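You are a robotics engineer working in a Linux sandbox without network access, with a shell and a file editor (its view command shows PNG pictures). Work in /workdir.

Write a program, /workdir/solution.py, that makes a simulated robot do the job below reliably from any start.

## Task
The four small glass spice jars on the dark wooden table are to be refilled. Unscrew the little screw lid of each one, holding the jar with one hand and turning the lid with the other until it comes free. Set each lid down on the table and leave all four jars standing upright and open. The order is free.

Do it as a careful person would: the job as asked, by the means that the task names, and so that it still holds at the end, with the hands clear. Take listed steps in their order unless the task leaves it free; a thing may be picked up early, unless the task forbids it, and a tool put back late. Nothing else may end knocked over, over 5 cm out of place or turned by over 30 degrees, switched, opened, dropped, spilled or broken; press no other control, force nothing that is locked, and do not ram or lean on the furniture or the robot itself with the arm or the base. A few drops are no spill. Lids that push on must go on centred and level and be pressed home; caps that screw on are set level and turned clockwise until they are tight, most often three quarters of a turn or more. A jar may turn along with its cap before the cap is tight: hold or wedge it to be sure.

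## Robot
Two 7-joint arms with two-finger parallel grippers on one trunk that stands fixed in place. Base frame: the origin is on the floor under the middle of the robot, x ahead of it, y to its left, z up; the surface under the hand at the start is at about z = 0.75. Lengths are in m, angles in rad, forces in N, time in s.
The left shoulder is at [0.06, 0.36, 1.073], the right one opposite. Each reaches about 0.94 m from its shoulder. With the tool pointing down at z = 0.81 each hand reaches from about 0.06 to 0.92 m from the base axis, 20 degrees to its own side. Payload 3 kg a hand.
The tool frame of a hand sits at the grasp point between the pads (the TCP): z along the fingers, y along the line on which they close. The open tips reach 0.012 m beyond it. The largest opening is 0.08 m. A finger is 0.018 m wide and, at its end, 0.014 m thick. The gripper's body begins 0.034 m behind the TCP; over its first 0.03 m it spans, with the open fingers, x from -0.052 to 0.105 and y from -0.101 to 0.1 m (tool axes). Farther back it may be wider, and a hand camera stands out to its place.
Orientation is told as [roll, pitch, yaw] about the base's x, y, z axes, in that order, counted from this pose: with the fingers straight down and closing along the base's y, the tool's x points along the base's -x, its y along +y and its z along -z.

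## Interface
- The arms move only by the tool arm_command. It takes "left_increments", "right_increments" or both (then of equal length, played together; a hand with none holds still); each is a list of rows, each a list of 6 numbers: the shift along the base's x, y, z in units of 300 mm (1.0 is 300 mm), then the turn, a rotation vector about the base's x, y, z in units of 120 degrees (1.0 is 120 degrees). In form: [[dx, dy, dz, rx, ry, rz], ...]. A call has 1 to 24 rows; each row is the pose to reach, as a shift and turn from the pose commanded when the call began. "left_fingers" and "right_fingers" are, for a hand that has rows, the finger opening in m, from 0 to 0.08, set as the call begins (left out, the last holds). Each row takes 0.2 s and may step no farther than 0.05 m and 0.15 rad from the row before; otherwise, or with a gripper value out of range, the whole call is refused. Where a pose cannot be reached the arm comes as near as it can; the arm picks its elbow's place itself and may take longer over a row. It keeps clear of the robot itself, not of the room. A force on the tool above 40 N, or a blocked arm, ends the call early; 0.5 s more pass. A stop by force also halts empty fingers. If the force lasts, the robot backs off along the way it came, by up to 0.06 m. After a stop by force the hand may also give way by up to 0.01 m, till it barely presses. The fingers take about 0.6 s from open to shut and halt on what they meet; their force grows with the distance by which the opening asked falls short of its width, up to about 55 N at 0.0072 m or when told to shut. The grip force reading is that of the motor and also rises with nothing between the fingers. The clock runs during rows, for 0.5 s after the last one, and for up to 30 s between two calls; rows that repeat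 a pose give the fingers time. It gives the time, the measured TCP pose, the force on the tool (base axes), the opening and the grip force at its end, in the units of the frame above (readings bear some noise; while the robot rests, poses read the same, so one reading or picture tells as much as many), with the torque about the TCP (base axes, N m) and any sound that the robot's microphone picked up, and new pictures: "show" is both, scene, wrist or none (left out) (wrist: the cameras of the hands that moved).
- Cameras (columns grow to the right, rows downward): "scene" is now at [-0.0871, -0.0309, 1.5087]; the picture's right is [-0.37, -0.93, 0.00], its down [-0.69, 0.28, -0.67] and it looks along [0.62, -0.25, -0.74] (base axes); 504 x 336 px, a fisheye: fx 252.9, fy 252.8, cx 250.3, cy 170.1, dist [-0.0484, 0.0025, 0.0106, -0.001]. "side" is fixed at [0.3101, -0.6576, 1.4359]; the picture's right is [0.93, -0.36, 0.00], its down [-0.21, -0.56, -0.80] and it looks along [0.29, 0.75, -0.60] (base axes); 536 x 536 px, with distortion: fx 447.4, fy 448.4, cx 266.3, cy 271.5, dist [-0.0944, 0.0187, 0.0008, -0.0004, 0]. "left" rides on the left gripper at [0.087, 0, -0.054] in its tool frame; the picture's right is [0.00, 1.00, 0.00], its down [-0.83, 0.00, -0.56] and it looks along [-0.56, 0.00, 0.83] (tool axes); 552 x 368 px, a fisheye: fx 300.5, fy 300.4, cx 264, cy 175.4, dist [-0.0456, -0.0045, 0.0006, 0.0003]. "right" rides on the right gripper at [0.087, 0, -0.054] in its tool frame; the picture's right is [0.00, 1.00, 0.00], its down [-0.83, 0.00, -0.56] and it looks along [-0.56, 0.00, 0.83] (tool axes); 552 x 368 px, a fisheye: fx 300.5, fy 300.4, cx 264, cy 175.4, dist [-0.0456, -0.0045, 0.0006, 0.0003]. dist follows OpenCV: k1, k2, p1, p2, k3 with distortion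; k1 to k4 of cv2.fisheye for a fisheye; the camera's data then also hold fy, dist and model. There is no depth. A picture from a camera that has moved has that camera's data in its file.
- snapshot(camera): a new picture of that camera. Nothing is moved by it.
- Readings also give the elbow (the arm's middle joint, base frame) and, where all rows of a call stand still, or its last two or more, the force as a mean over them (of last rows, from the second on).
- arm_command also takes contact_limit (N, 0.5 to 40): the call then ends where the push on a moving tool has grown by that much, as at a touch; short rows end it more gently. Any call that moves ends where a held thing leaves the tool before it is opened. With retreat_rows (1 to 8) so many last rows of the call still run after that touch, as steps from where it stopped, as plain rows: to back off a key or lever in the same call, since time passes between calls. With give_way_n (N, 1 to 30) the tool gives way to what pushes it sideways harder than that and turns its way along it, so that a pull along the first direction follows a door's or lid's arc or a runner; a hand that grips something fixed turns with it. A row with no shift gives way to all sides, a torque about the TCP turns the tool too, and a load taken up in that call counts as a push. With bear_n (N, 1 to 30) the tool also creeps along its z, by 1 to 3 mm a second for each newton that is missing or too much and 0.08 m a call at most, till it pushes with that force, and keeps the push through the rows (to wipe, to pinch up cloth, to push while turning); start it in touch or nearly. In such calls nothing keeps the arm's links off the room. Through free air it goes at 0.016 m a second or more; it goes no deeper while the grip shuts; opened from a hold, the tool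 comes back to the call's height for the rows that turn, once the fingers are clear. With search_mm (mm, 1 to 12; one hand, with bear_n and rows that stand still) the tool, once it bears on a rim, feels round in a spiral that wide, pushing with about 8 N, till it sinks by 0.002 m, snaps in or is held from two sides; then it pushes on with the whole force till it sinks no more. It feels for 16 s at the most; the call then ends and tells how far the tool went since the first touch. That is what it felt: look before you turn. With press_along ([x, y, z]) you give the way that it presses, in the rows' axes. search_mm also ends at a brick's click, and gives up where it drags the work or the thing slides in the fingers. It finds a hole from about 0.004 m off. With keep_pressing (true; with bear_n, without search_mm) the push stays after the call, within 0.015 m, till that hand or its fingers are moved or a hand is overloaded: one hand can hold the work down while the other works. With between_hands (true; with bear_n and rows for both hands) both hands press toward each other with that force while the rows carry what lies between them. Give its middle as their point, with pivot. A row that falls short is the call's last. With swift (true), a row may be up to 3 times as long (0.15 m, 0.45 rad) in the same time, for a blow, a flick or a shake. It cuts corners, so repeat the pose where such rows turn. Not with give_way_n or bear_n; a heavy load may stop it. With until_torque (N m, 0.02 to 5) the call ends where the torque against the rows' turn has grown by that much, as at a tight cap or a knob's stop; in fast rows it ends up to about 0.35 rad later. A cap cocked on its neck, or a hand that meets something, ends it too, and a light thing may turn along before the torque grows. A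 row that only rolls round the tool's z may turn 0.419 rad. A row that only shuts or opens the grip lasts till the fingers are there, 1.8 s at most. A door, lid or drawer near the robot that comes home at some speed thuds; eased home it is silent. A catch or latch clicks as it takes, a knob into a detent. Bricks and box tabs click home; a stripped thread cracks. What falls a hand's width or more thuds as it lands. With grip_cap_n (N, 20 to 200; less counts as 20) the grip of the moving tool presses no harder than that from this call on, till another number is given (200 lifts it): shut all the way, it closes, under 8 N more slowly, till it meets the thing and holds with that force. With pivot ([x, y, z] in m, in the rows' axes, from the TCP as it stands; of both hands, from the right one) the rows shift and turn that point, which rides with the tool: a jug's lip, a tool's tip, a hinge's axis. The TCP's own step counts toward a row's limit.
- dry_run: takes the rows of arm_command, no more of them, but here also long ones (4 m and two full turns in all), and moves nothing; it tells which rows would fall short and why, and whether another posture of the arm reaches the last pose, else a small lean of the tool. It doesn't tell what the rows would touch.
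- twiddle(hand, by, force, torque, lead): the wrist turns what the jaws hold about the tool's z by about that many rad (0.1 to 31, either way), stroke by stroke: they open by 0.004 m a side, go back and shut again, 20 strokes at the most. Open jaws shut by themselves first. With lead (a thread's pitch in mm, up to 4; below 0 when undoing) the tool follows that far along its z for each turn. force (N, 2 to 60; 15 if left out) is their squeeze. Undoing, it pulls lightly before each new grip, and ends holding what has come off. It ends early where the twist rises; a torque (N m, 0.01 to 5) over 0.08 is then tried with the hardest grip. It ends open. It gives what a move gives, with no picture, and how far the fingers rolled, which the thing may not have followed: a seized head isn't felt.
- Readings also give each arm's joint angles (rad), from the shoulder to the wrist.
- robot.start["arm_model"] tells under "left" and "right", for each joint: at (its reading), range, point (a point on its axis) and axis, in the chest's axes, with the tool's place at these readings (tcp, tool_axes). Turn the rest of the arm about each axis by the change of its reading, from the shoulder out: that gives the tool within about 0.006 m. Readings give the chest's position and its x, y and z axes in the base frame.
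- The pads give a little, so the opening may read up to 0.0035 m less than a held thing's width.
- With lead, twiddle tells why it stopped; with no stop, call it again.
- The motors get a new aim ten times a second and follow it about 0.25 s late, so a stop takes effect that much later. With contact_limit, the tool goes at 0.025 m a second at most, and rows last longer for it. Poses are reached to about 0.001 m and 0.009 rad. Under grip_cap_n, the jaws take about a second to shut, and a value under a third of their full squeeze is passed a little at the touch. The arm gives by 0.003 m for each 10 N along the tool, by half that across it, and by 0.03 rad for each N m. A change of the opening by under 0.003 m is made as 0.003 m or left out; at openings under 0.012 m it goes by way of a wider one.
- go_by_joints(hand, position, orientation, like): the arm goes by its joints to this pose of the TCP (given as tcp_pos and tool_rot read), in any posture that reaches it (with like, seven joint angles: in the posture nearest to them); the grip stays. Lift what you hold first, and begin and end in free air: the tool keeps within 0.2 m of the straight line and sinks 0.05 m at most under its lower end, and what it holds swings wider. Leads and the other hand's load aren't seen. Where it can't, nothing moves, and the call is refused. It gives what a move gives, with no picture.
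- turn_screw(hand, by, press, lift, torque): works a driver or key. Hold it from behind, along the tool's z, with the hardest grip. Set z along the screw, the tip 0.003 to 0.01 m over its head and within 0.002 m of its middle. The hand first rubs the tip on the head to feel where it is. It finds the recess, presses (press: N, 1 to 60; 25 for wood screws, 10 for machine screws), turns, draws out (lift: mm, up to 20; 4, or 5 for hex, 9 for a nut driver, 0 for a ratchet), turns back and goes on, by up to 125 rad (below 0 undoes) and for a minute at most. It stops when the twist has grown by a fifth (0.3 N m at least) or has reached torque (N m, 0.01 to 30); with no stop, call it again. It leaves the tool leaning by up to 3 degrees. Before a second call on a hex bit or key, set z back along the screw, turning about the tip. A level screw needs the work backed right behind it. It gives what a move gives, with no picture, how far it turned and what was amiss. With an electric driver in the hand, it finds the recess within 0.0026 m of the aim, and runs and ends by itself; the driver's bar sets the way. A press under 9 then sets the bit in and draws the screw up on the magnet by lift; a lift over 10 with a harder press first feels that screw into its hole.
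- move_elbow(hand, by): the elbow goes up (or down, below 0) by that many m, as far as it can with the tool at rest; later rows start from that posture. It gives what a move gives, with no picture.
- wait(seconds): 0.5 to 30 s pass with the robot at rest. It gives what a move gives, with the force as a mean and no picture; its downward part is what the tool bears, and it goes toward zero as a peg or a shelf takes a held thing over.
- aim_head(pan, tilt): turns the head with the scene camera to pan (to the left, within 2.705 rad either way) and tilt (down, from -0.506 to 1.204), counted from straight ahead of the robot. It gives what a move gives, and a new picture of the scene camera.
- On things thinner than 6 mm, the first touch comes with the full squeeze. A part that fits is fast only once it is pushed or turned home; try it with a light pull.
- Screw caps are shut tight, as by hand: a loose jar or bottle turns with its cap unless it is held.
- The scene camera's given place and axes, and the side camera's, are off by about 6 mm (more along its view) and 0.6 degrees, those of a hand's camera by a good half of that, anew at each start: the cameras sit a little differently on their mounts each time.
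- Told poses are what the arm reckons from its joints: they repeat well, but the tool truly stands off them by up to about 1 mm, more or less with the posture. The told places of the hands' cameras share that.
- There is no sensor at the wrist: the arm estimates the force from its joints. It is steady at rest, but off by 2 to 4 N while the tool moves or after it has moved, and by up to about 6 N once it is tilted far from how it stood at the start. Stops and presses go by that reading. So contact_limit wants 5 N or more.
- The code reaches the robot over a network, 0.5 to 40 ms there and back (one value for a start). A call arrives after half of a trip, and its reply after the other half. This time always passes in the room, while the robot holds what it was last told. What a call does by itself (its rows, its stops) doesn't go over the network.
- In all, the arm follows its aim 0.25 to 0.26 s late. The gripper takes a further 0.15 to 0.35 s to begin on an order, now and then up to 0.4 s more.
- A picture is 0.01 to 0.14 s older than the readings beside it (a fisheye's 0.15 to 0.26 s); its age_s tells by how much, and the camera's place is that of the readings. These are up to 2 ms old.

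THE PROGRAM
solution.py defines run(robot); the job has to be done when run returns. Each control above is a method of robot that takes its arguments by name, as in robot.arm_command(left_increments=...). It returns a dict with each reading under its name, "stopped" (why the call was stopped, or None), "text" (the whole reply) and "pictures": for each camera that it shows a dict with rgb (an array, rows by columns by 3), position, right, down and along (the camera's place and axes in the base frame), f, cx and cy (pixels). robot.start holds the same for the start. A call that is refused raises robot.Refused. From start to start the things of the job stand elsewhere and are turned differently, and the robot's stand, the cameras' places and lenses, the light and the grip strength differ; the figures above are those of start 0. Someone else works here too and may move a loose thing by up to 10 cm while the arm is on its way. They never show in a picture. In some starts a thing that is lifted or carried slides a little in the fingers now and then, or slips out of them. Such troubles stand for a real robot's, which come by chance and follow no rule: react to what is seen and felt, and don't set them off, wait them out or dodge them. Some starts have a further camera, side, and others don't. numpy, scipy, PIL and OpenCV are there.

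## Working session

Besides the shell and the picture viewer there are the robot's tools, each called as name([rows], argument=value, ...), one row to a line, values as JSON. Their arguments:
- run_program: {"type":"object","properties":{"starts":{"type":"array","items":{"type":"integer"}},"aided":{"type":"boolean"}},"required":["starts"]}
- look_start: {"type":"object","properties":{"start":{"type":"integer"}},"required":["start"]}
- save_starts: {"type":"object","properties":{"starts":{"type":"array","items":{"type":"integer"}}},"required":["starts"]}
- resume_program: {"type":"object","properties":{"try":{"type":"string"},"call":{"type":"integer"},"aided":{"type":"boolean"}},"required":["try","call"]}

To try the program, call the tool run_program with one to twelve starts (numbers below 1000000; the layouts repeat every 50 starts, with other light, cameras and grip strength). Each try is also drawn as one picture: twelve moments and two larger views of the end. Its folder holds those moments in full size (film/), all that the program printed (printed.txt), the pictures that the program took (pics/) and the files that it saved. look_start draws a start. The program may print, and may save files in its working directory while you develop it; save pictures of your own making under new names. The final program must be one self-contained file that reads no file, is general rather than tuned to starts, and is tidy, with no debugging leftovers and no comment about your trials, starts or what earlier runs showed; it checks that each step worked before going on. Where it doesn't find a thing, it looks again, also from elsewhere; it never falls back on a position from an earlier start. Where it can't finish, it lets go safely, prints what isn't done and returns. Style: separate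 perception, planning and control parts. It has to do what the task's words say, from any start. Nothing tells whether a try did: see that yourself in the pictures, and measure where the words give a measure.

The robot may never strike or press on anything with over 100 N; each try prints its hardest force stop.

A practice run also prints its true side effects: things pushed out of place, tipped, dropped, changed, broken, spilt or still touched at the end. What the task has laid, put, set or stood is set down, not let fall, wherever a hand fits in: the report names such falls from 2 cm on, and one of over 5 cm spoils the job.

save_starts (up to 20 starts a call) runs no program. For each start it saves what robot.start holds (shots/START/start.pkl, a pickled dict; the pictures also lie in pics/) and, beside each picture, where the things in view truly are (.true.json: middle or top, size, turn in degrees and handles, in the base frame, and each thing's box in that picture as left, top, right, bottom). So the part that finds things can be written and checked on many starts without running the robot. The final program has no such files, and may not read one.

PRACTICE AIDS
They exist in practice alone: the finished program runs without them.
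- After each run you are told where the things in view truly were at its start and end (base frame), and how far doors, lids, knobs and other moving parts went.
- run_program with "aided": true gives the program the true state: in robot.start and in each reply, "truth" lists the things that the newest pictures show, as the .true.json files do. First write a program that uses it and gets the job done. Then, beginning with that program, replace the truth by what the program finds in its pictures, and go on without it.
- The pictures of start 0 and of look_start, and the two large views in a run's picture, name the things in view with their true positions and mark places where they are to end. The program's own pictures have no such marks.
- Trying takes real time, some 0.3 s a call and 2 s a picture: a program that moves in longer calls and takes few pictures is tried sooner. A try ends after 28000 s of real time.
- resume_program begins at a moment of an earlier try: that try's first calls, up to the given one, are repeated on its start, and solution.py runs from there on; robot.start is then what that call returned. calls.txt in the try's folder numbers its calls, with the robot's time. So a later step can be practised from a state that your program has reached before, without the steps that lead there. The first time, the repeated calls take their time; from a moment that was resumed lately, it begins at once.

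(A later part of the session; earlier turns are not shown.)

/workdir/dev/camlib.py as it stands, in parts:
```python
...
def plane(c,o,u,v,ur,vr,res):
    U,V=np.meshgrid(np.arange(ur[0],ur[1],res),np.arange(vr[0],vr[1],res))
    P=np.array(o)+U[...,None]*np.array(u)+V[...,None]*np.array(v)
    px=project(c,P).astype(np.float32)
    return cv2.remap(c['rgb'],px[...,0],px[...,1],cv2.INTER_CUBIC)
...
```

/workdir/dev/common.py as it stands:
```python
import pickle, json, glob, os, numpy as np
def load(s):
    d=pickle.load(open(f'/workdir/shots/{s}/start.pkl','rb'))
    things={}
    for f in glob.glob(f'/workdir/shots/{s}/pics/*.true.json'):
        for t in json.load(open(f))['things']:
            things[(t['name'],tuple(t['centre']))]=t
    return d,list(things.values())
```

run_program(starts=[0,3,10,13,15,16,22,26,27,61,64,88], aided=true)

```text
start 0: the program ran to its end; ended at 28 s after 18 calls; force stops 0; side effects: none; picture: runs/006_start0/film.png
truly, at the start (base frame, m): spice jar middle [0.486, 0.12, 0.8], turned 124.0 degrees; spice jar middle [0.492, -0.051, 0.8], turned -77.0 degrees; spice jar middle [0.609, 0.015, 0.8], turned 79.0 degrees; spice jar middle [0.82, -0.206, 0.8], turned -10.0 degrees; lid middle [0.486, 0.12, 0.844], turned 124.0 degrees; lid middle [0.609, 0.015, 0.844], turned 79.0 degrees; lid middle [0.492, -0.051, 0.844], turned -77.0 degrees; lid middle [0.82, -0.206, 0.844], turned -10.0 degrees; quince middle [0.864, 0.326, 0.795], turned -169.0 degrees; pumpkin middle [0.502, 0.543, 0.837], turned -86.0 degrees; quince middle [0.855, 0.422, 0.797], turned -152.0 degrees; walnut middle [0.887, 0.07, 0.772], turned -93.0 degrees; walnut middle [0.945, 0.161, 0.772], turned 73.0 degrees; quince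 middle [0.957, 0.332, 0.797], turned -17.0 degrees; walnut middle [0.929, 0.07, 0.771], turned -166.0 degrees; quince middle [0.849, 0.516, 0.797], turned -50.0 degrees
truly, at the end (base frame, m): spice jar middle [0.486, 0.12, 0.8], turned 124.0 degrees; spice jar middle [0.492, -0.051, 0.8], turned -77.0 degrees; spice jar middle [0.609, 0.015, 0.8], turned 79.0 degrees; spice jar middle [0.82, -0.206, 0.8], turned -10.0 degrees

start 3: the program ran to its end; ended at 29 s after 18 calls; force stops 0; side effects: none; picture: runs/006_start3/film.png
truly, at the start (base frame, m): spice jar middle [0.421, -0.109, 0.8], turned 96.0 degrees; spice jar middle [0.468, -0.2, 0.8], turned -143.0 degrees; spice jar middle [0.714, 0.171, 0.8], turned -130.0 degrees; spice jar middle [0.617, -0.266, 0.8], turned 39.0 degrees; lid middle [0.468, -0.2, 0.844], turned -143.0 degrees; lid middle [0.617, -0.266, 0.844], turned 39.0 degrees; lid middle [0.714, 0.171, 0.844], turned -130.0 degrees; lid middle [0.421, -0.109, 0.844], turned 96.0 degrees; pumpkin middle [0.558, 0.428, 0.837], turned -96.0 degrees; quince middle [0.878, 0.153, 0.795], turned -178.0 degrees; quince middle [0.886, 0.249, 0.797], turned -162.0 degrees; quince middle [0.895, 0.343, 0.797], turned -60.0 degrees
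truly, at the end (base frame, m): spice jar middle [0.421, -0.109, 0.8], turned 96.0 degrees; spice jar middle [0.468, -0.2, 0.8], turned -143.0 degrees; spice jar middle [0.714, 0.171, 0.8], turned -130.0 degrees; spice jar middle [0.617, -0.266, 0.8], turned 39.0 degrees; lid middle [0.468, -0.2, 0.844], turned -143.0 degrees; lid middle [0.617, -0.266, 0.844], turned 39.0 degrees; lid middle [0.421, -0.109, 0.844], turned 96.0 degrees; pumpkin middle [0.558, 0.428, 0.837], turned -96.0 degrees

start 10: the program ran to its end; ended at 29 s after 18 calls; force stops 0; side effects: none; picture: runs/006_start10/film.png
truly, at the start (base frame, m): spice jar middle [0.564, 0.078, 0.8], turned 178.0 degrees; spice jar middle [0.644, -0.067, 0.8], turned -171.0 degrees; spice jar middle [0.502, -0.087, 0.8], turned 39.0 degrees; spice jar middle [0.732, 0.031, 0.8], turned 110.0 degrees; lid middle [0.644, -0.067, 0.844], turned -171.0 degrees; lid middle [0.564, 0.078, 0.844], turned 178.0 degrees; lid middle [0.502, -0.087, 0.844], turned 39.0 degrees; lid middle [0.732, 0.031, 0.844], turned 110.0 degrees; pumpkin middle [0.455, 0.496, 0.837], turned -85.0 degrees; walnut middle [0.871, -0.097, 0.771], turned 35.0 degrees; walnut middle [0.855, -0.052, 0.771], turned -175.0 degrees; walnut middle [0.912, -0.062, 0.771], turned -165.0 degrees; walnut middle [0.889, -0.019, 0.771], turned 34.0 degrees; walnut middle [0.848, 0.031, 0.772], turned -92.0 degrees; quince middle [0.82, 0.286, 0.795], turned -167.0 degrees; quince middle [0.81, 0.382, 0.797], turned -151.0 degrees
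truly, at the end (base frame, m): spice jar middle [0.564, 0.078, 0.8], turned 178.0 degrees; spice jar middle [0.644, -0.067, 0.8], turned -171.0 degrees; spice jar middle [0.502, -0.087, 0.8], turned 39.0 degrees; spice jar middle [0.732, 0.031, 0.8], turned 110.0 degrees; pumpkin middle [0.455, 0.496, 0.837], turned -85.0 degrees; lid middle [0.502, -0.087, 0.844], turned 39.0 degrees

start 13: the program ran to its end; ended at 33 s after 18 calls; force stops 0; side effects: none; picture: runs/006_start13/film.png
truly, at the start (base frame, m): spice jar middle [0.337, -0.149, 0.8], turned 95.0 degrees; spice jar middle [0.513, 0.001, 0.8], turned -8.0 degrees; spice jar middle [0.721, 0.046, 0.8], turned -59.0 degrees; spice jar middle [0.557, -0.261, 0.8], turned 62.0 degrees; lid middle [0.513, 0.001, 0.844], turned -8.0 degrees; lid middle [0.557, -0.261, 0.844], turned 62.0 degrees; lid middle [0.721, 0.046, 0.844], turned -59.0 degrees; lid middle [0.337, -0.149, 0.844], turned 95.0 degrees; quince middle [0.817, 0.198, 0.795], turned -174.0 degrees; pumpkin middle [0.476, 0.446, 0.837], turned -91.0 degrees; walnut middle [0.817, -0.059, 0.772], turned -98.0 degrees
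truly, at the end (base frame, m): spice jar middle [0.337, -0.149, 0.8], turned 95.0 degrees; spice jar middle [0.513, 0.001, 0.8], turned -8.0 degrees; spice jar middle [0.721, 0.046, 0.8], turned -59.0 degrees; spice jar middle [0.557, -0.261, 0.8], turned 62.0 degrees; lid middle [0.557, -0.261, 0.844], turned 62.0 degrees; pumpkin middle [0.476, 0.446, 0.837], turned -91.0 degrees; lid middle [0.337, -0.149, 0.844], turned 95.0 degrees

start 15: the program ran to its end; ended at 29 s after 18 calls; force stops 0; side effects: none; picture: runs/006_start15/film.png
truly, at the start (base frame, m): spice jar middle [0.533, 0.283, 0.8], turned -98.0 degrees; spice jar middle [0.545, 0.21, 0.8], turned 95.0 degrees; spice jar middle [0.545, 0.098, 0.8], turned 93.0 degrees; spice jar middle [0.646, 0.252, 0.8], turned -136.0 degrees; lid middle [0.533, 0.283, 0.844], turned -98.0 degrees; lid middle [0.545, 0.098, 0.844], turned 93.0 degrees; lid middle [0.545, 0.21, 0.844], turned 95.0 degrees; walnut middle [0.853, -0.021, 0.771], turned -177.0 degrees; walnut middle [0.868, -0.067, 0.771], turned 33.0 degrees; walnut middle [0.849, 0.061, 0.772], turned -94.0 degrees; lid middle [0.646, 0.252, 0.844], turned -136.0 degrees; pumpkin middle [0.473, 0.541, 0.837], turned -87.0 degrees; walnut middle [0.888, 0.011, 0.771], turned 32.0 degrees; walnut middle [0.909, -0.034, 0.771], turned -167.0 degrees; walnut middle [0.891, 0.061, 0.771], turned -167.0 degrees; walnut middle [0.867, 0.104, 0.771], turned -75.0 degrees
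truly, at the end (base frame, m): spice jar middle [0.533, 0.283, 0.8], turned -98.0 degrees; spice jar middle [0.545, 0.21, 0.8], turned 95.0 degrees; spice jar middle [0.545, 0.098, 0.8], turned 93.0 degrees; spice jar middle [0.646, 0.252, 0.8], turned -136.0 degrees; lid middle [0.533, 0.283, 0.844], turned -98.0 degrees; lid middle [0.545, 0.21, 0.844], turned 95.0 degrees; lid middle [0.646, 0.252, 0.844], turned -136.0 degrees

start 16: the program ran to its end; ended at 28 s after 18 calls; force stops 0; side effects: none; picture: runs/006_start16/film.png
truly, at the start (base frame, m): spice jar middle [0.417, 0.193, 0.8], turned 10.0 degrees; spice jar middle [0.388, -0.06, 0.8], turned 122.0 degrees; spice jar middle [0.779, 0.035, 0.8], turned 27.0 degrees; spice jar middle [0.687, -0.01, 0.8], turned -93.0 degrees; lid middle [0.388, -0.06, 0.844], turned 122.0 degrees; pumpkin middle [0.488, 0.462, 0.837], turned -87.0 degrees; lid middle [0.417, 0.193, 0.844], turned 10.0 degrees; lid middle [0.687, -0.01, 0.844], turned -93.0 degrees; quince middle [0.839, 0.335, 0.797], turned -153.0 degrees; lid middle [0.779, 0.035, 0.844], turned 27.0 degrees; quince middle [0.834, 0.43, 0.797], turned -51.0 degrees; quince middle [0.846, 0.239, 0.795], turned -170.0 degrees; quince middle [0.829, 0.527, 0.797], turned 120.0 degrees; quince crate middle [0.883, 0.385, 0.8], turned -87.0 degrees; quince middle [0.932, 0.34, 0.799], turned 49.0 degrees; walnut middle [0.868, -0.1, 0.771], turned -177.0 degrees
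truly, at the end (base frame, m): spice jar middle [0.417, 0.193, 0.8], turned 10.0 degrees; spice jar middle [0.388, -0.06, 0.8], turned 122.0 degrees; spice jar middle [0.779, 0.035, 0.8], turned 27.0 degrees; spice jar middle [0.687, -0.01, 0.8], turned -93.0 degrees; lid middle [0.417, 0.193, 0.844], turned 10.0 degrees; pumpkin middle [0.488, 0.462, 0.837], turned -87.0 degrees

start 22: the program ran to its end; ended at 29 s after 18 calls; force stops 0; side effects: none; picture: runs/006_start22/film.png
truly, at the start (base frame, m): spice jar middle [0.429, 0.051, 0.8], turned -121.0 degrees; spice jar middle [0.507, 0.004, 0.8], turned -79.0 degrees; spice jar middle [0.668, 0.338, 0.8], turned 110.0 degrees; spice jar middle [0.743, 0.027, 0.8], turned -44.0 degrees; lid middle [0.507, 0.004, 0.844], turned -79.0 degrees; pumpkin middle [0.497, 0.414, 0.837], turned -91.0 degrees; lid middle [0.429, 0.051, 0.844], turned -121.0 degrees; lid middle [0.743, 0.027, 0.844], turned -44.0 degrees; lid middle [0.668, 0.338, 0.844], turned 110.0 degrees; walnut middle [0.835, -0.094, 0.772], turned -99.0 degrees; walnut middle [0.832, -0.176, 0.771], turned 179.0 degrees; walnut middle [0.857, -0.053, 0.771], turned -79.0 degrees; walnut middle [0.844, -0.223, 0.771], turned 28.0 degrees; walnut middle [0.87, -0.147, 0.771], turned 27.0 degrees; walnut middle [0.877, -0.097, 0.771], turned -172.0 degrees; walnut crate middle [0.897, -0.114, 0.785], turned -91.0 degrees
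truly, at the end (base frame, m): spice jar middle [0.429, 0.051, 0.8], turned -121.0 degrees; spice jar middle [0.507, 0.004, 0.8], turned -79.0 degrees; spice jar middle [0.668, 0.338, 0.8], turned 110.0 degrees; spice jar middle [0.743, 0.027, 0.8], turned -44.0 degrees; pumpkin middle [0.497, 0.414, 0.837], turned -91.0 degrees; lid middle [0.668, 0.338, 0.844], turned 110.0 degrees

start 26: the program ran to its end; ended at 30 s after 18 calls; force stops 0; side effects: none; picture: runs/006_start26/film.png
truly, at the start (base frame, m): spice jar middle [0.556, -0.056, 0.8], turned -73.0 degrees; spice jar middle [0.46, 0.099, 0.8], turned 147.0 degrees; spice jar middle [0.663, 0.068, 0.8], turned -18.0 degrees; spice jar middle [0.553, 0.079, 0.8], turned -25.0 degrees; pumpkin middle [0.514, 0.35, 0.837], turned -97.0 degrees; lid middle [0.556, -0.056, 0.844], turned -73.0 degrees; lid middle [0.553, 0.079, 0.844], turned -25.0 degrees; lid middle [0.46, 0.099, 0.844], turned 147.0 degrees; lid middle [0.663, 0.068, 0.844], turned -18.0 degrees; quince middle [0.849, 0.256, 0.797], turned -62.0 degrees; quince middle [0.861, 0.353, 0.797], turned 110.0 degrees; quince middle [0.837, 0.163, 0.797], turned -164.0 degrees; quince crate middle [0.889, 0.204, 0.8], turned -97.0 degrees; quince middle [0.827, 0.067, 0.795], turned -180.0 degrees; walnut middle [0.788, -0.271, 0.771], turned 173.0 degrees; walnut middle [0.799, -0.189, 0.772], turned -104.0 degrees
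truly, at the end (base frame, m): spice jar middle [0.556, -0.056, 0.8], turned -73.0 degrees; spice jar middle [0.46, 0.099, 0.8], turned 147.0 degrees; spice jar middle [0.663, 0.068, 0.8], turned -18.0 degrees; spice jar middle [0.553, 0.079, 0.8], turned -25.0 degrees; pumpkin middle [0.514, 0.35, 0.837], turned -97.0 degrees

start 27: the program ran to its end; ended at 28 s after 18 calls; force stops 0; side effects: none; picture: runs/006_start27/film.png
truly, at the start (base frame, m): spice jar middle [0.382, 0.156, 0.8], turned 72.0 degrees; spice jar middle [0.368, -0.115, 0.8], turned 176.0 degrees; spice jar middle [0.728, 0.004, 0.8], turned 76.0 degrees; spice jar middle [0.685, -0.196, 0.8], turned 86.0 degrees; lid middle [0.382, 0.156, 0.844], turned 72.0 degrees; lid middle [0.685, -0.196, 0.844], turned 86.0 degrees; lid middle [0.728, 0.004, 0.844], turned 76.0 degrees; lid middle [0.368, -0.115, 0.844], turned 176.0 degrees; quince middle [0.829, 0.177, 0.795], turned -178.0 degrees; pumpkin middle [0.51, 0.453, 0.837], turned -96.0 degrees; quince middle [0.837, 0.273, 0.797], turned -162.0 degrees; quince middle [0.847, 0.367, 0.797], turned -60.0 degrees; walnut middle [0.807, -0.209, 0.771], turned 24.0 degrees; walnut middle [0.799, -0.161, 0.771], turned 174.0 degrees; quince middle [0.922, 0.168, 0.797], turned -27.0 degrees; quince crate middle [0.888, 0.316, 0.8], turned -96.0 degrees
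truly, at the end (base frame, m): spice jar middle [0.382, 0.156, 0.8], turned 72.0 degrees; spice jar middle [0.368, -0.115, 0.8], turned 176.0 degrees; spice jar middle [0.728, 0.004, 0.8], turned 76.0 degrees; spice jar middle [0.685, -0.196, 0.8], turned 86.0 degrees; pumpkin middle [0.51, 0.453, 0.837], turned -96.0 degrees; lid middle [0.368, -0.115, 0.844], turned 176.0 degrees; lid middle [0.382, 0.156, 0.844], turned 72.0 degrees

start 61: the program ran to its end; ended at 32 s after 18 calls; force stops 0; side effects: none; picture: runs/006_start61/film.png
truly, at the start (base frame, m): spice jar middle [0.366, 0.01, 0.8], turned 46.0 degrees; spice jar middle [0.59, -0.235, 0.8], turned 171.0 degrees; spice jar middle [0.567, -0.006, 0.8], turned -48.0 degrees; spice jar middle [0.753, -0.332, 0.8], turned 173.0 degrees; lid middle [0.567, -0.006, 0.844], turned -48.0 degrees; lid middle [0.366, 0.01, 0.844], turned 46.0 degrees; lid middle [0.59, -0.235, 0.844], turned 171.0 degrees; lid middle [0.753, -0.332, 0.844], turned 173.0 degrees; pumpkin middle [0.512, 0.426, 0.837], turned -92.0 degrees
truly, at the end (base frame, m): spice jar middle [0.366, 0.01, 0.8], turned 46.0 degrees; spice jar middle [0.59, -0.235, 0.8], turned 171.0 degrees; spice jar middle [0.567, -0.006, 0.8], turned -48.0 degrees; spice jar middle [0.753, -0.332, 0.8], turned 173.0 degrees; lid middle [0.59, -0.235, 0.844], turned 171.0 degrees; pumpkin middle [0.512, 0.426, 0.837], turned -92.0 degrees

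start 64: the program ran to its end; ended at 28 s after 18 calls; force stops 0; side effects: none; picture: runs/006_start64/film.png
truly, at the start (base frame, m): spice jar middle [0.614, 0.186, 0.8], turned 15.0 degrees; spice jar middle [0.593, -0.113, 0.8], turned 141.0 degrees; spice jar middle [0.62, 0.106, 0.8], turned 144.0 degrees; spice jar middle [0.57, -0.226, 0.8], turned 120.0 degrees; lid middle [0.57, -0.226, 0.844], turned 120.0 degrees; lid middle [0.614, 0.186, 0.844], turned 15.0 degrees; pumpkin middle [0.511, 0.35, 0.837], turned -91.0 degrees; lid middle [0.62, 0.106, 0.844], turned 144.0 degrees; lid middle [0.593, -0.113, 0.844], turned 141.0 degrees; walnut middle [0.849, -0.239, 0.771], turned 179.0 degrees; walnut middle [0.861, -0.286, 0.771], turned 28.0 degrees; walnut middle [0.851, -0.156, 0.772], turned -98.0 degrees; walnut middle [0.886, -0.21, 0.771], turned 28.0 degrees; walnut middle [0.905, -0.255, 0.771], turned -172.0 degrees; walnut middle [0.893, -0.16, 0.771], turned -171.0 degrees; walnut middle [0.872, -0.115, 0.771], turned -79.0 degrees
truly, at the end (base frame, m): spice jar middle [0.614, 0.186, 0.8], turned 15.0 degrees; spice jar middle [0.593, -0.113, 0.8], turned 141.0 degrees; spice jar middle [0.62, 0.106, 0.8], turned 144.0 degrees; spice jar middle [0.57, -0.226, 0.8], turned 120.0 degrees; lid middle [0.57, -0.226, 0.844], turned 120.0 degrees; pumpkin middle [0.511, 0.35, 0.837], turned -91.0 degrees

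start 88: the program ran to its end; ended at 31 s after 18 calls; force stops 0; side effects: none; picture: runs/006_start88/film.png
truly, at the start (base frame, m): spice jar middle [0.565, 0.098, 0.8], turned -87.0 degrees; spice jar middle [0.357, 0.208, 0.8], turned -1.0 degrees; spice jar middle [0.632, 0.122, 0.8], turned 54.0 degrees; spice jar middle [0.501, -0.044, 0.8], turned -121.0 degrees; pumpkin middle [0.455, 0.46, 0.837], turned -89.0 degrees; lid middle [0.501, -0.044, 0.844], turned -121.0 degrees; lid middle [0.357, 0.208, 0.844], turned -1.0 degrees; lid middle [0.632, 0.122, 0.844], turned 54.0 degrees; lid middle [0.565, 0.098, 0.844], turned -87.0 degrees; quince middle [0.801, 0.322, 0.797], turned -155.0 degrees; quince middle [0.8, 0.416, 0.797], turned -53.0 degrees; walnut middle [0.817, -0.114, 0.771], turned -179.0 degrees; quince middle [0.805, 0.226, 0.795], turned -171.0 degrees; walnut middle [0.83, -0.161, 0.771], turned 31.0 degrees; walnut middle [0.815, -0.032, 0.772], turned -96.0 degrees; walnut middle [0.853, -0.083, 0.771], turned 30.0 degrees
truly, at the end (base frame, m): spice jar middle [0.565, 0.098, 0.8], turned -87.0 degrees; spice jar middle [0.357, 0.208, 0.8], turned -1.0 degrees; spice jar middle [0.632, 0.122, 0.8], turned 54.0 degrees; spice jar middle [0.501, -0.044, 0.8], turned -121.0 degrees; lid middle [0.357, 0.208, 0.844], turned -1.0 degrees; pumpkin middle [0.455, 0.46, 0.837], turned -89.0 degrees
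```

save_starts(starts=[50,51,52,53,54,55,56,57,58,59,60,61,62,63,64,65,66,67,68,69])

```text
shots/50: start.pkl, pics/000_scene.true.json, pics/000_right.true.json, pics/000_left.true.json, pics/000_side.true.json
shots/51: start.pkl, pics/000_scene.true.json, pics/000_right.true.json, pics/000_left.true.json, pics/000_side.true.json
shots/52: start.pkl, pics/000_scene.true.json, pics/000_right.true.json, pics/000_left.true.json, pics/000_side.true.json
shots/53: start.pkl, pics/000_scene.true.json, pics/000_right.true.json, pics/000_left.true.json, pics/000_side.true.json
shots/54: start.pkl, pics/000_scene.true.json, pics/000_right.true.json, pics/000_left.true.json, pics/000_side.true.json
shots/55: start.pkl, pics/000_scene.true.json, pics/000_right.true.json, pics/000_left.true.json, pics/000_side.true.json
shots/56: start.pkl, pics/000_scene.true.json, pics/000_right.true.json, pics/000_left.true.json, pics/000_side.true.json
shots/57: start.pkl, pics/000_scene.true.json, pics/000_right.true.json, pics/000_left.true.json, pics/000_side.true.json
shots/58: start.pkl, pics/000_scene.true.json, pics/000_right.true.json, pics/000_left.true.json, pics/000_side.true.json
shots/59: start.pkl, pics/000_scene.true.json, pics/000_right.true.json, pics/000_left.true.json, pics/000_side.true.json
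shots/60: start.pkl, pics/000_scene.true.json, pics/000_right.true.json, pics/000_left.true.json, pics/000_side.true.json
shots/61: start.pkl, pics/000_scene.true.json, pics/000_right.true.json, pics/000_left.true.json, pics/000_side.true.json
shots/62: start.pkl, pics/000_scene.true.json, pics/000_right.true.json, pics/000_left.true.json, pics/000_side.true.json
shots/63: start.pkl, pics/000_scene.true.json, pics/000_right.true.json, pics/000_left.true.json, pics/000_side.true.json
shots/64: start.pkl, pics/000_scene.true.json, pics/000_right.true.json, pics/000_left.true.json, pics/000_side.true.json
shots/65: start.pkl, pics/000_scene.true.json, pics/000_right.true.json, pics/000_left.true.json, pics/000_side.true.json
shots/66: start.pkl, pics/000_scene.true.json, pics/000_right.true.json, pics/000_left.true.json, pics/000_side.true.json
shots/67: start.pkl, pics/000_scene.true.json, pics/000_right.true.json, pics/000_left.true.json, pics/000_side.true.json
shots/68: start.pkl, pics/000_scene.true.json, pics/000_right.true.json, pics/000_left.true.json, pics/000_side.true.json
shots/69: start.pkl, pics/000_scene.true.json, pics/000_right.true.json, pics/000_left.true.json, pics/000_side.true.json
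```

```bash
cd /workdir/dev; ls . ../runs | tr '\n' ' '; cat > data.py <<'E'
import pickle, glob, numpy as np
from common import load
def logs(pat='00[56]'):
    for f in sorted(glob.glob(f'/workdir/runs/{pat}_start*/log.pkl')):
        yield int(f.split('start')[1].split('/')[0]), pickle.load(open(f,'rb'))
def layout(s):
    """true jars and the table frame (origin pumpkin) of a layout, for checking only"""
    d,T=load(s%50)
    J=np.array([t['centre'][:2] for t in T if t['name']=='spice jar'])
    for name,off,y0 in (('pumpkin',(0,0),-90),('walnut crate',(0.41,-0.52),-90)):
        p=[t for t in T if t['name']==name]
        if p:
            a=np.radians(p[0]['yaw']-y0); R=np.array([[np.cos(a),-np.sin(a)],[np.sin(a),np.cos(a)]])
            return J,np.array(p[0]['centre'][:2])-R@off,R
    return J,None,None
E
python3 -c "
from data import *; from camlib import *
rows=[]
for s,L in list(logs('006'))[:12:3]+list(logs('006'))[9:10]:
    rows.append(np.hstack([plane(L[1]['pictures'][c],[0,0,0.75],[0,-1,0],[-1,0,0],(-0.8,0.55),(-1.1,-0.2),0.0025) for c in ('scene','left','right')]))
cv2.imwrite('t.png',np.vstack(rows)[...,::-1])
"
```

```text
.: base.py camlib.py common.py e1.py e2.py e3.py feas.py kin.py kin0.py m_left.png m_scene.png m_side.png mont.py room.py show.py t.png  ../runs: 003_start6 004_start7 005_start19 005_start34 006_start0 006_start10 006_start13 006_start15 006_start16 006_start22 006_start26 006_start27 006_start3 006_start61 006_start64 006_start88 
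```

View /workdir/dev/t.png

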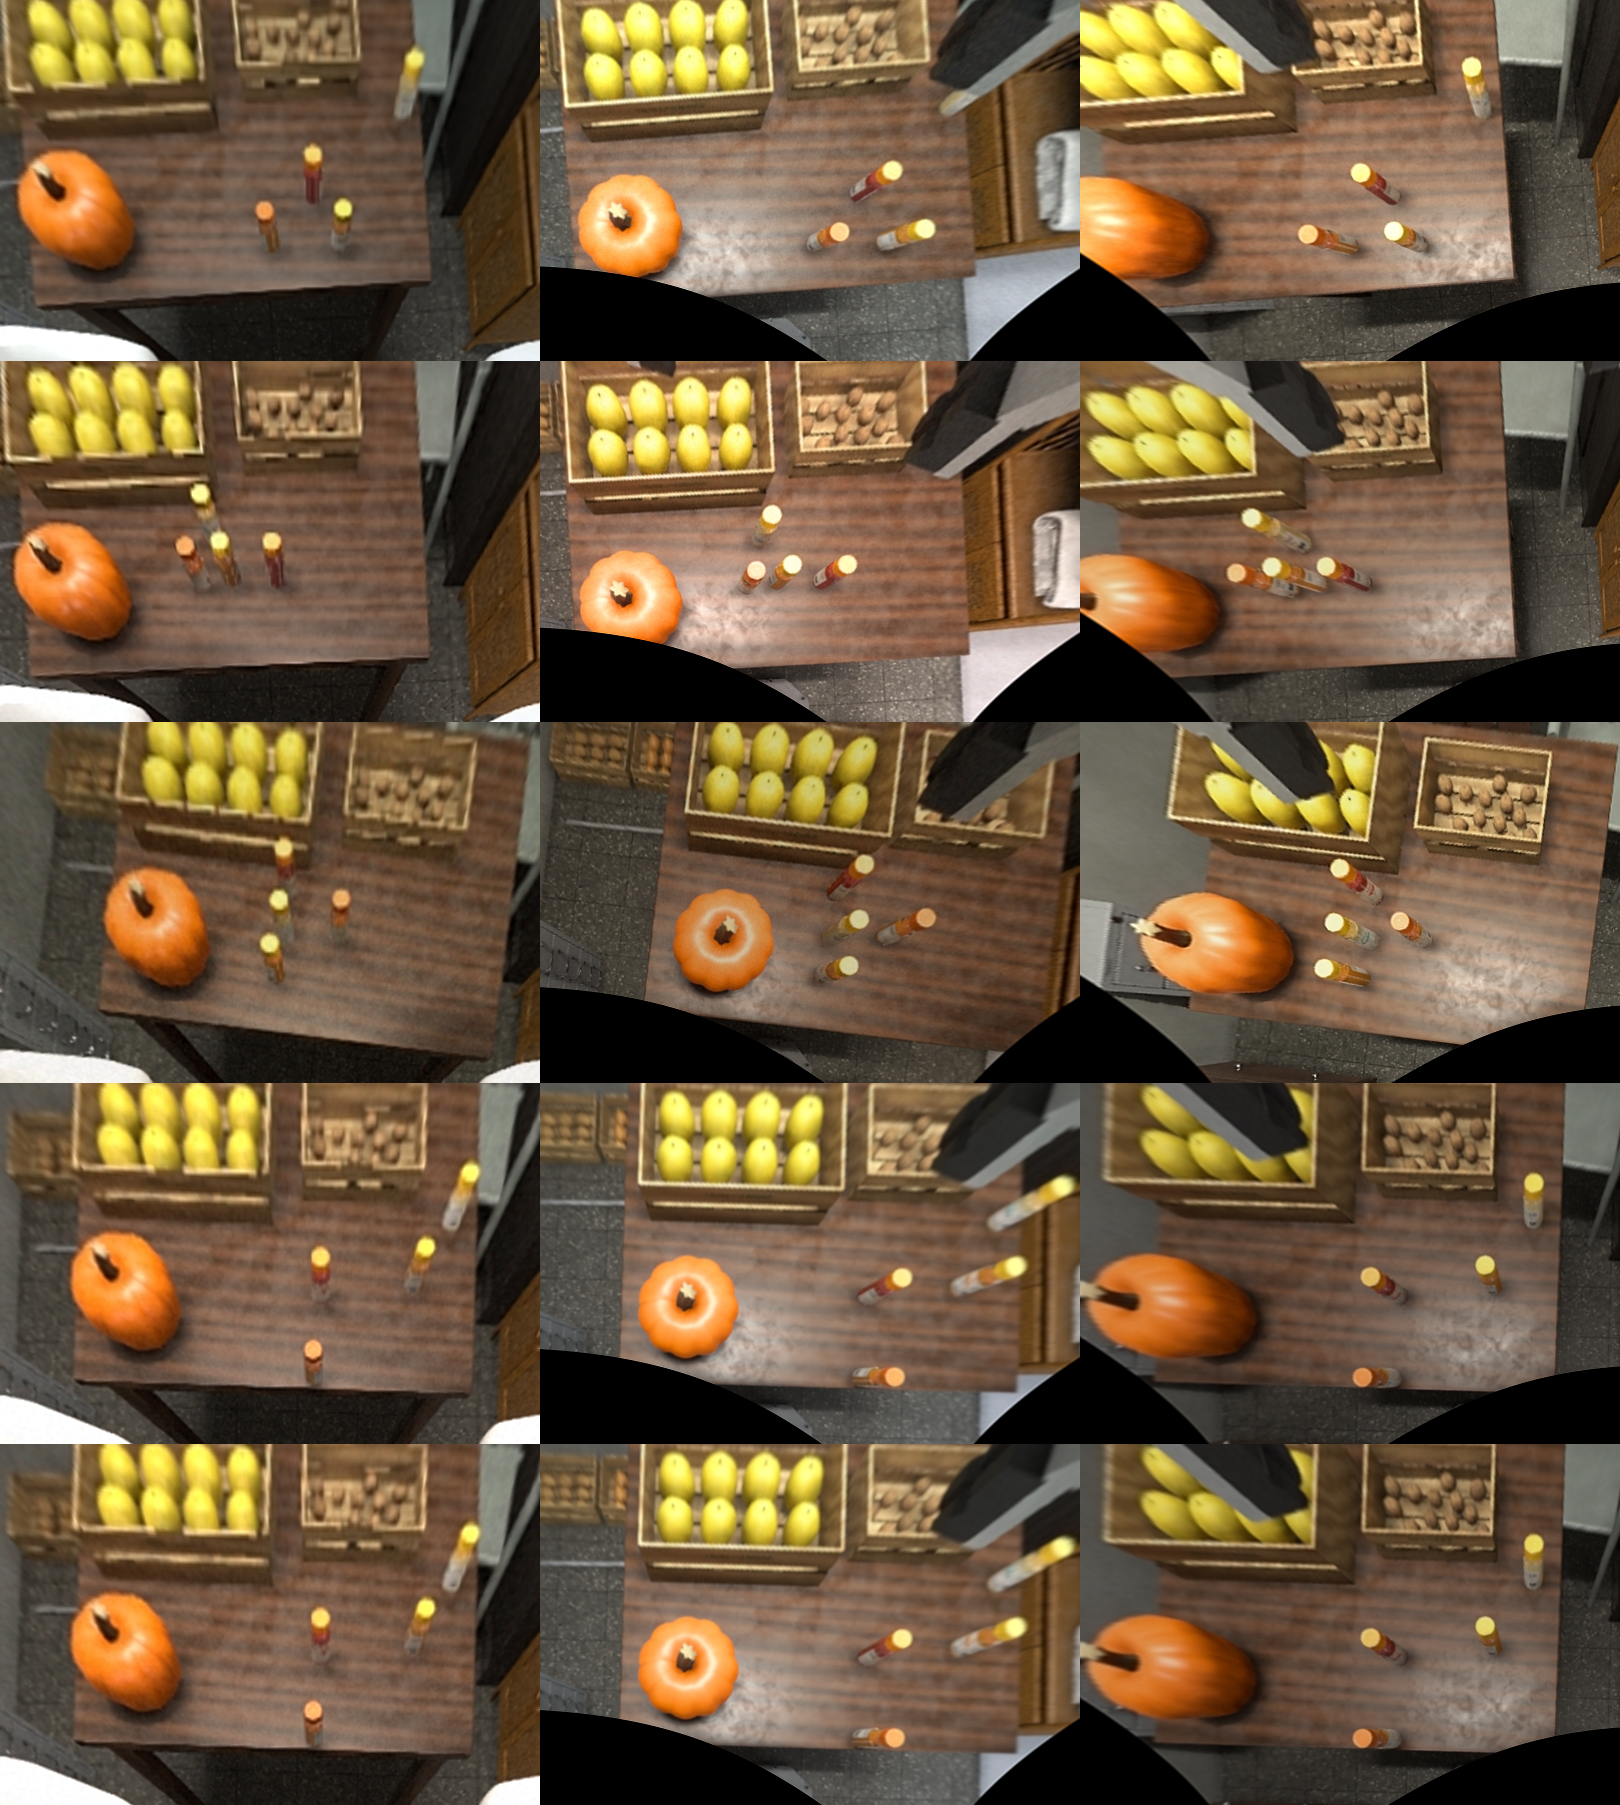

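```bash
cd /workdir/dev; python3 -c "
from data import *; from camlib import *
from scipy import ndimage as nd
rows=[]
LL=dict(logs('006'))
for s in (10,13,26,88):
  L=LL[s]; row=[]
  for c in ('scene','left','right'):
    im=plane(L[1]['pictures'][c],[0,0,0.75],[0,-1,0],[-1,0,0],(-0.8,0.55),(-1.1,-0.2),0.005).astype(np.float32)
    l=np.log(cv2.GaussianBlur(im,(0,0),1.2)+8); a=l[...,0]-l[...,1]; b=l[...,1]-l[...,2]; e=b-0.6*a
    m=(slice(80,130),slice(110,190))
    print(s,c,np.percentile(a[m],[10,50,90]).round(2),np.percentile(e[m],[10,50,90]).round(2))
    f=lambda x:cv2.applyColorMap(np.clip(x*255,0,255).astype(np.uint8),cv2.COLORMAP_TURBO)
    row+=[f((a-np.median(a[m]))/0.8+0.5),f((e-np.median(e[m]))/0.8+0.3)]
  rows.append(np.hstack(row))
cv2.imwrite('t.png',np.vstack(rows))
"
```

```text
10 scene [0.11 0.16 0.24] [0.01 0.02 0.11]
10 left [0.14 0.22 0.3 ] [-0.    0.02  0.06]
10 right [0.13 0.2  0.31] [0.   0.02 0.16]
13 scene [0.22 0.27 0.32] [0.04 0.07 0.12]
13 left [0.17 0.25 0.31] [0.04 0.06 0.1 ]
13 right [0.14 0.23 0.3 ] [0.04 0.05 0.09]
26 scene [0.19 0.24 0.32] [0.07 0.09 0.3 ]
26 left [0.17 0.27 0.38] [0.05 0.07 0.28]
26 right [0.13 0.21 0.32] [0.05 0.08 0.21]
88 scene [0.19 0.24 0.29] [0.03 0.04 0.12]
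88 left [0.12 0.21 0.28] [0.02 0.04 0.15]
88 right [0.12 0.2  0.29] [0.05 0.06 0.18]
```

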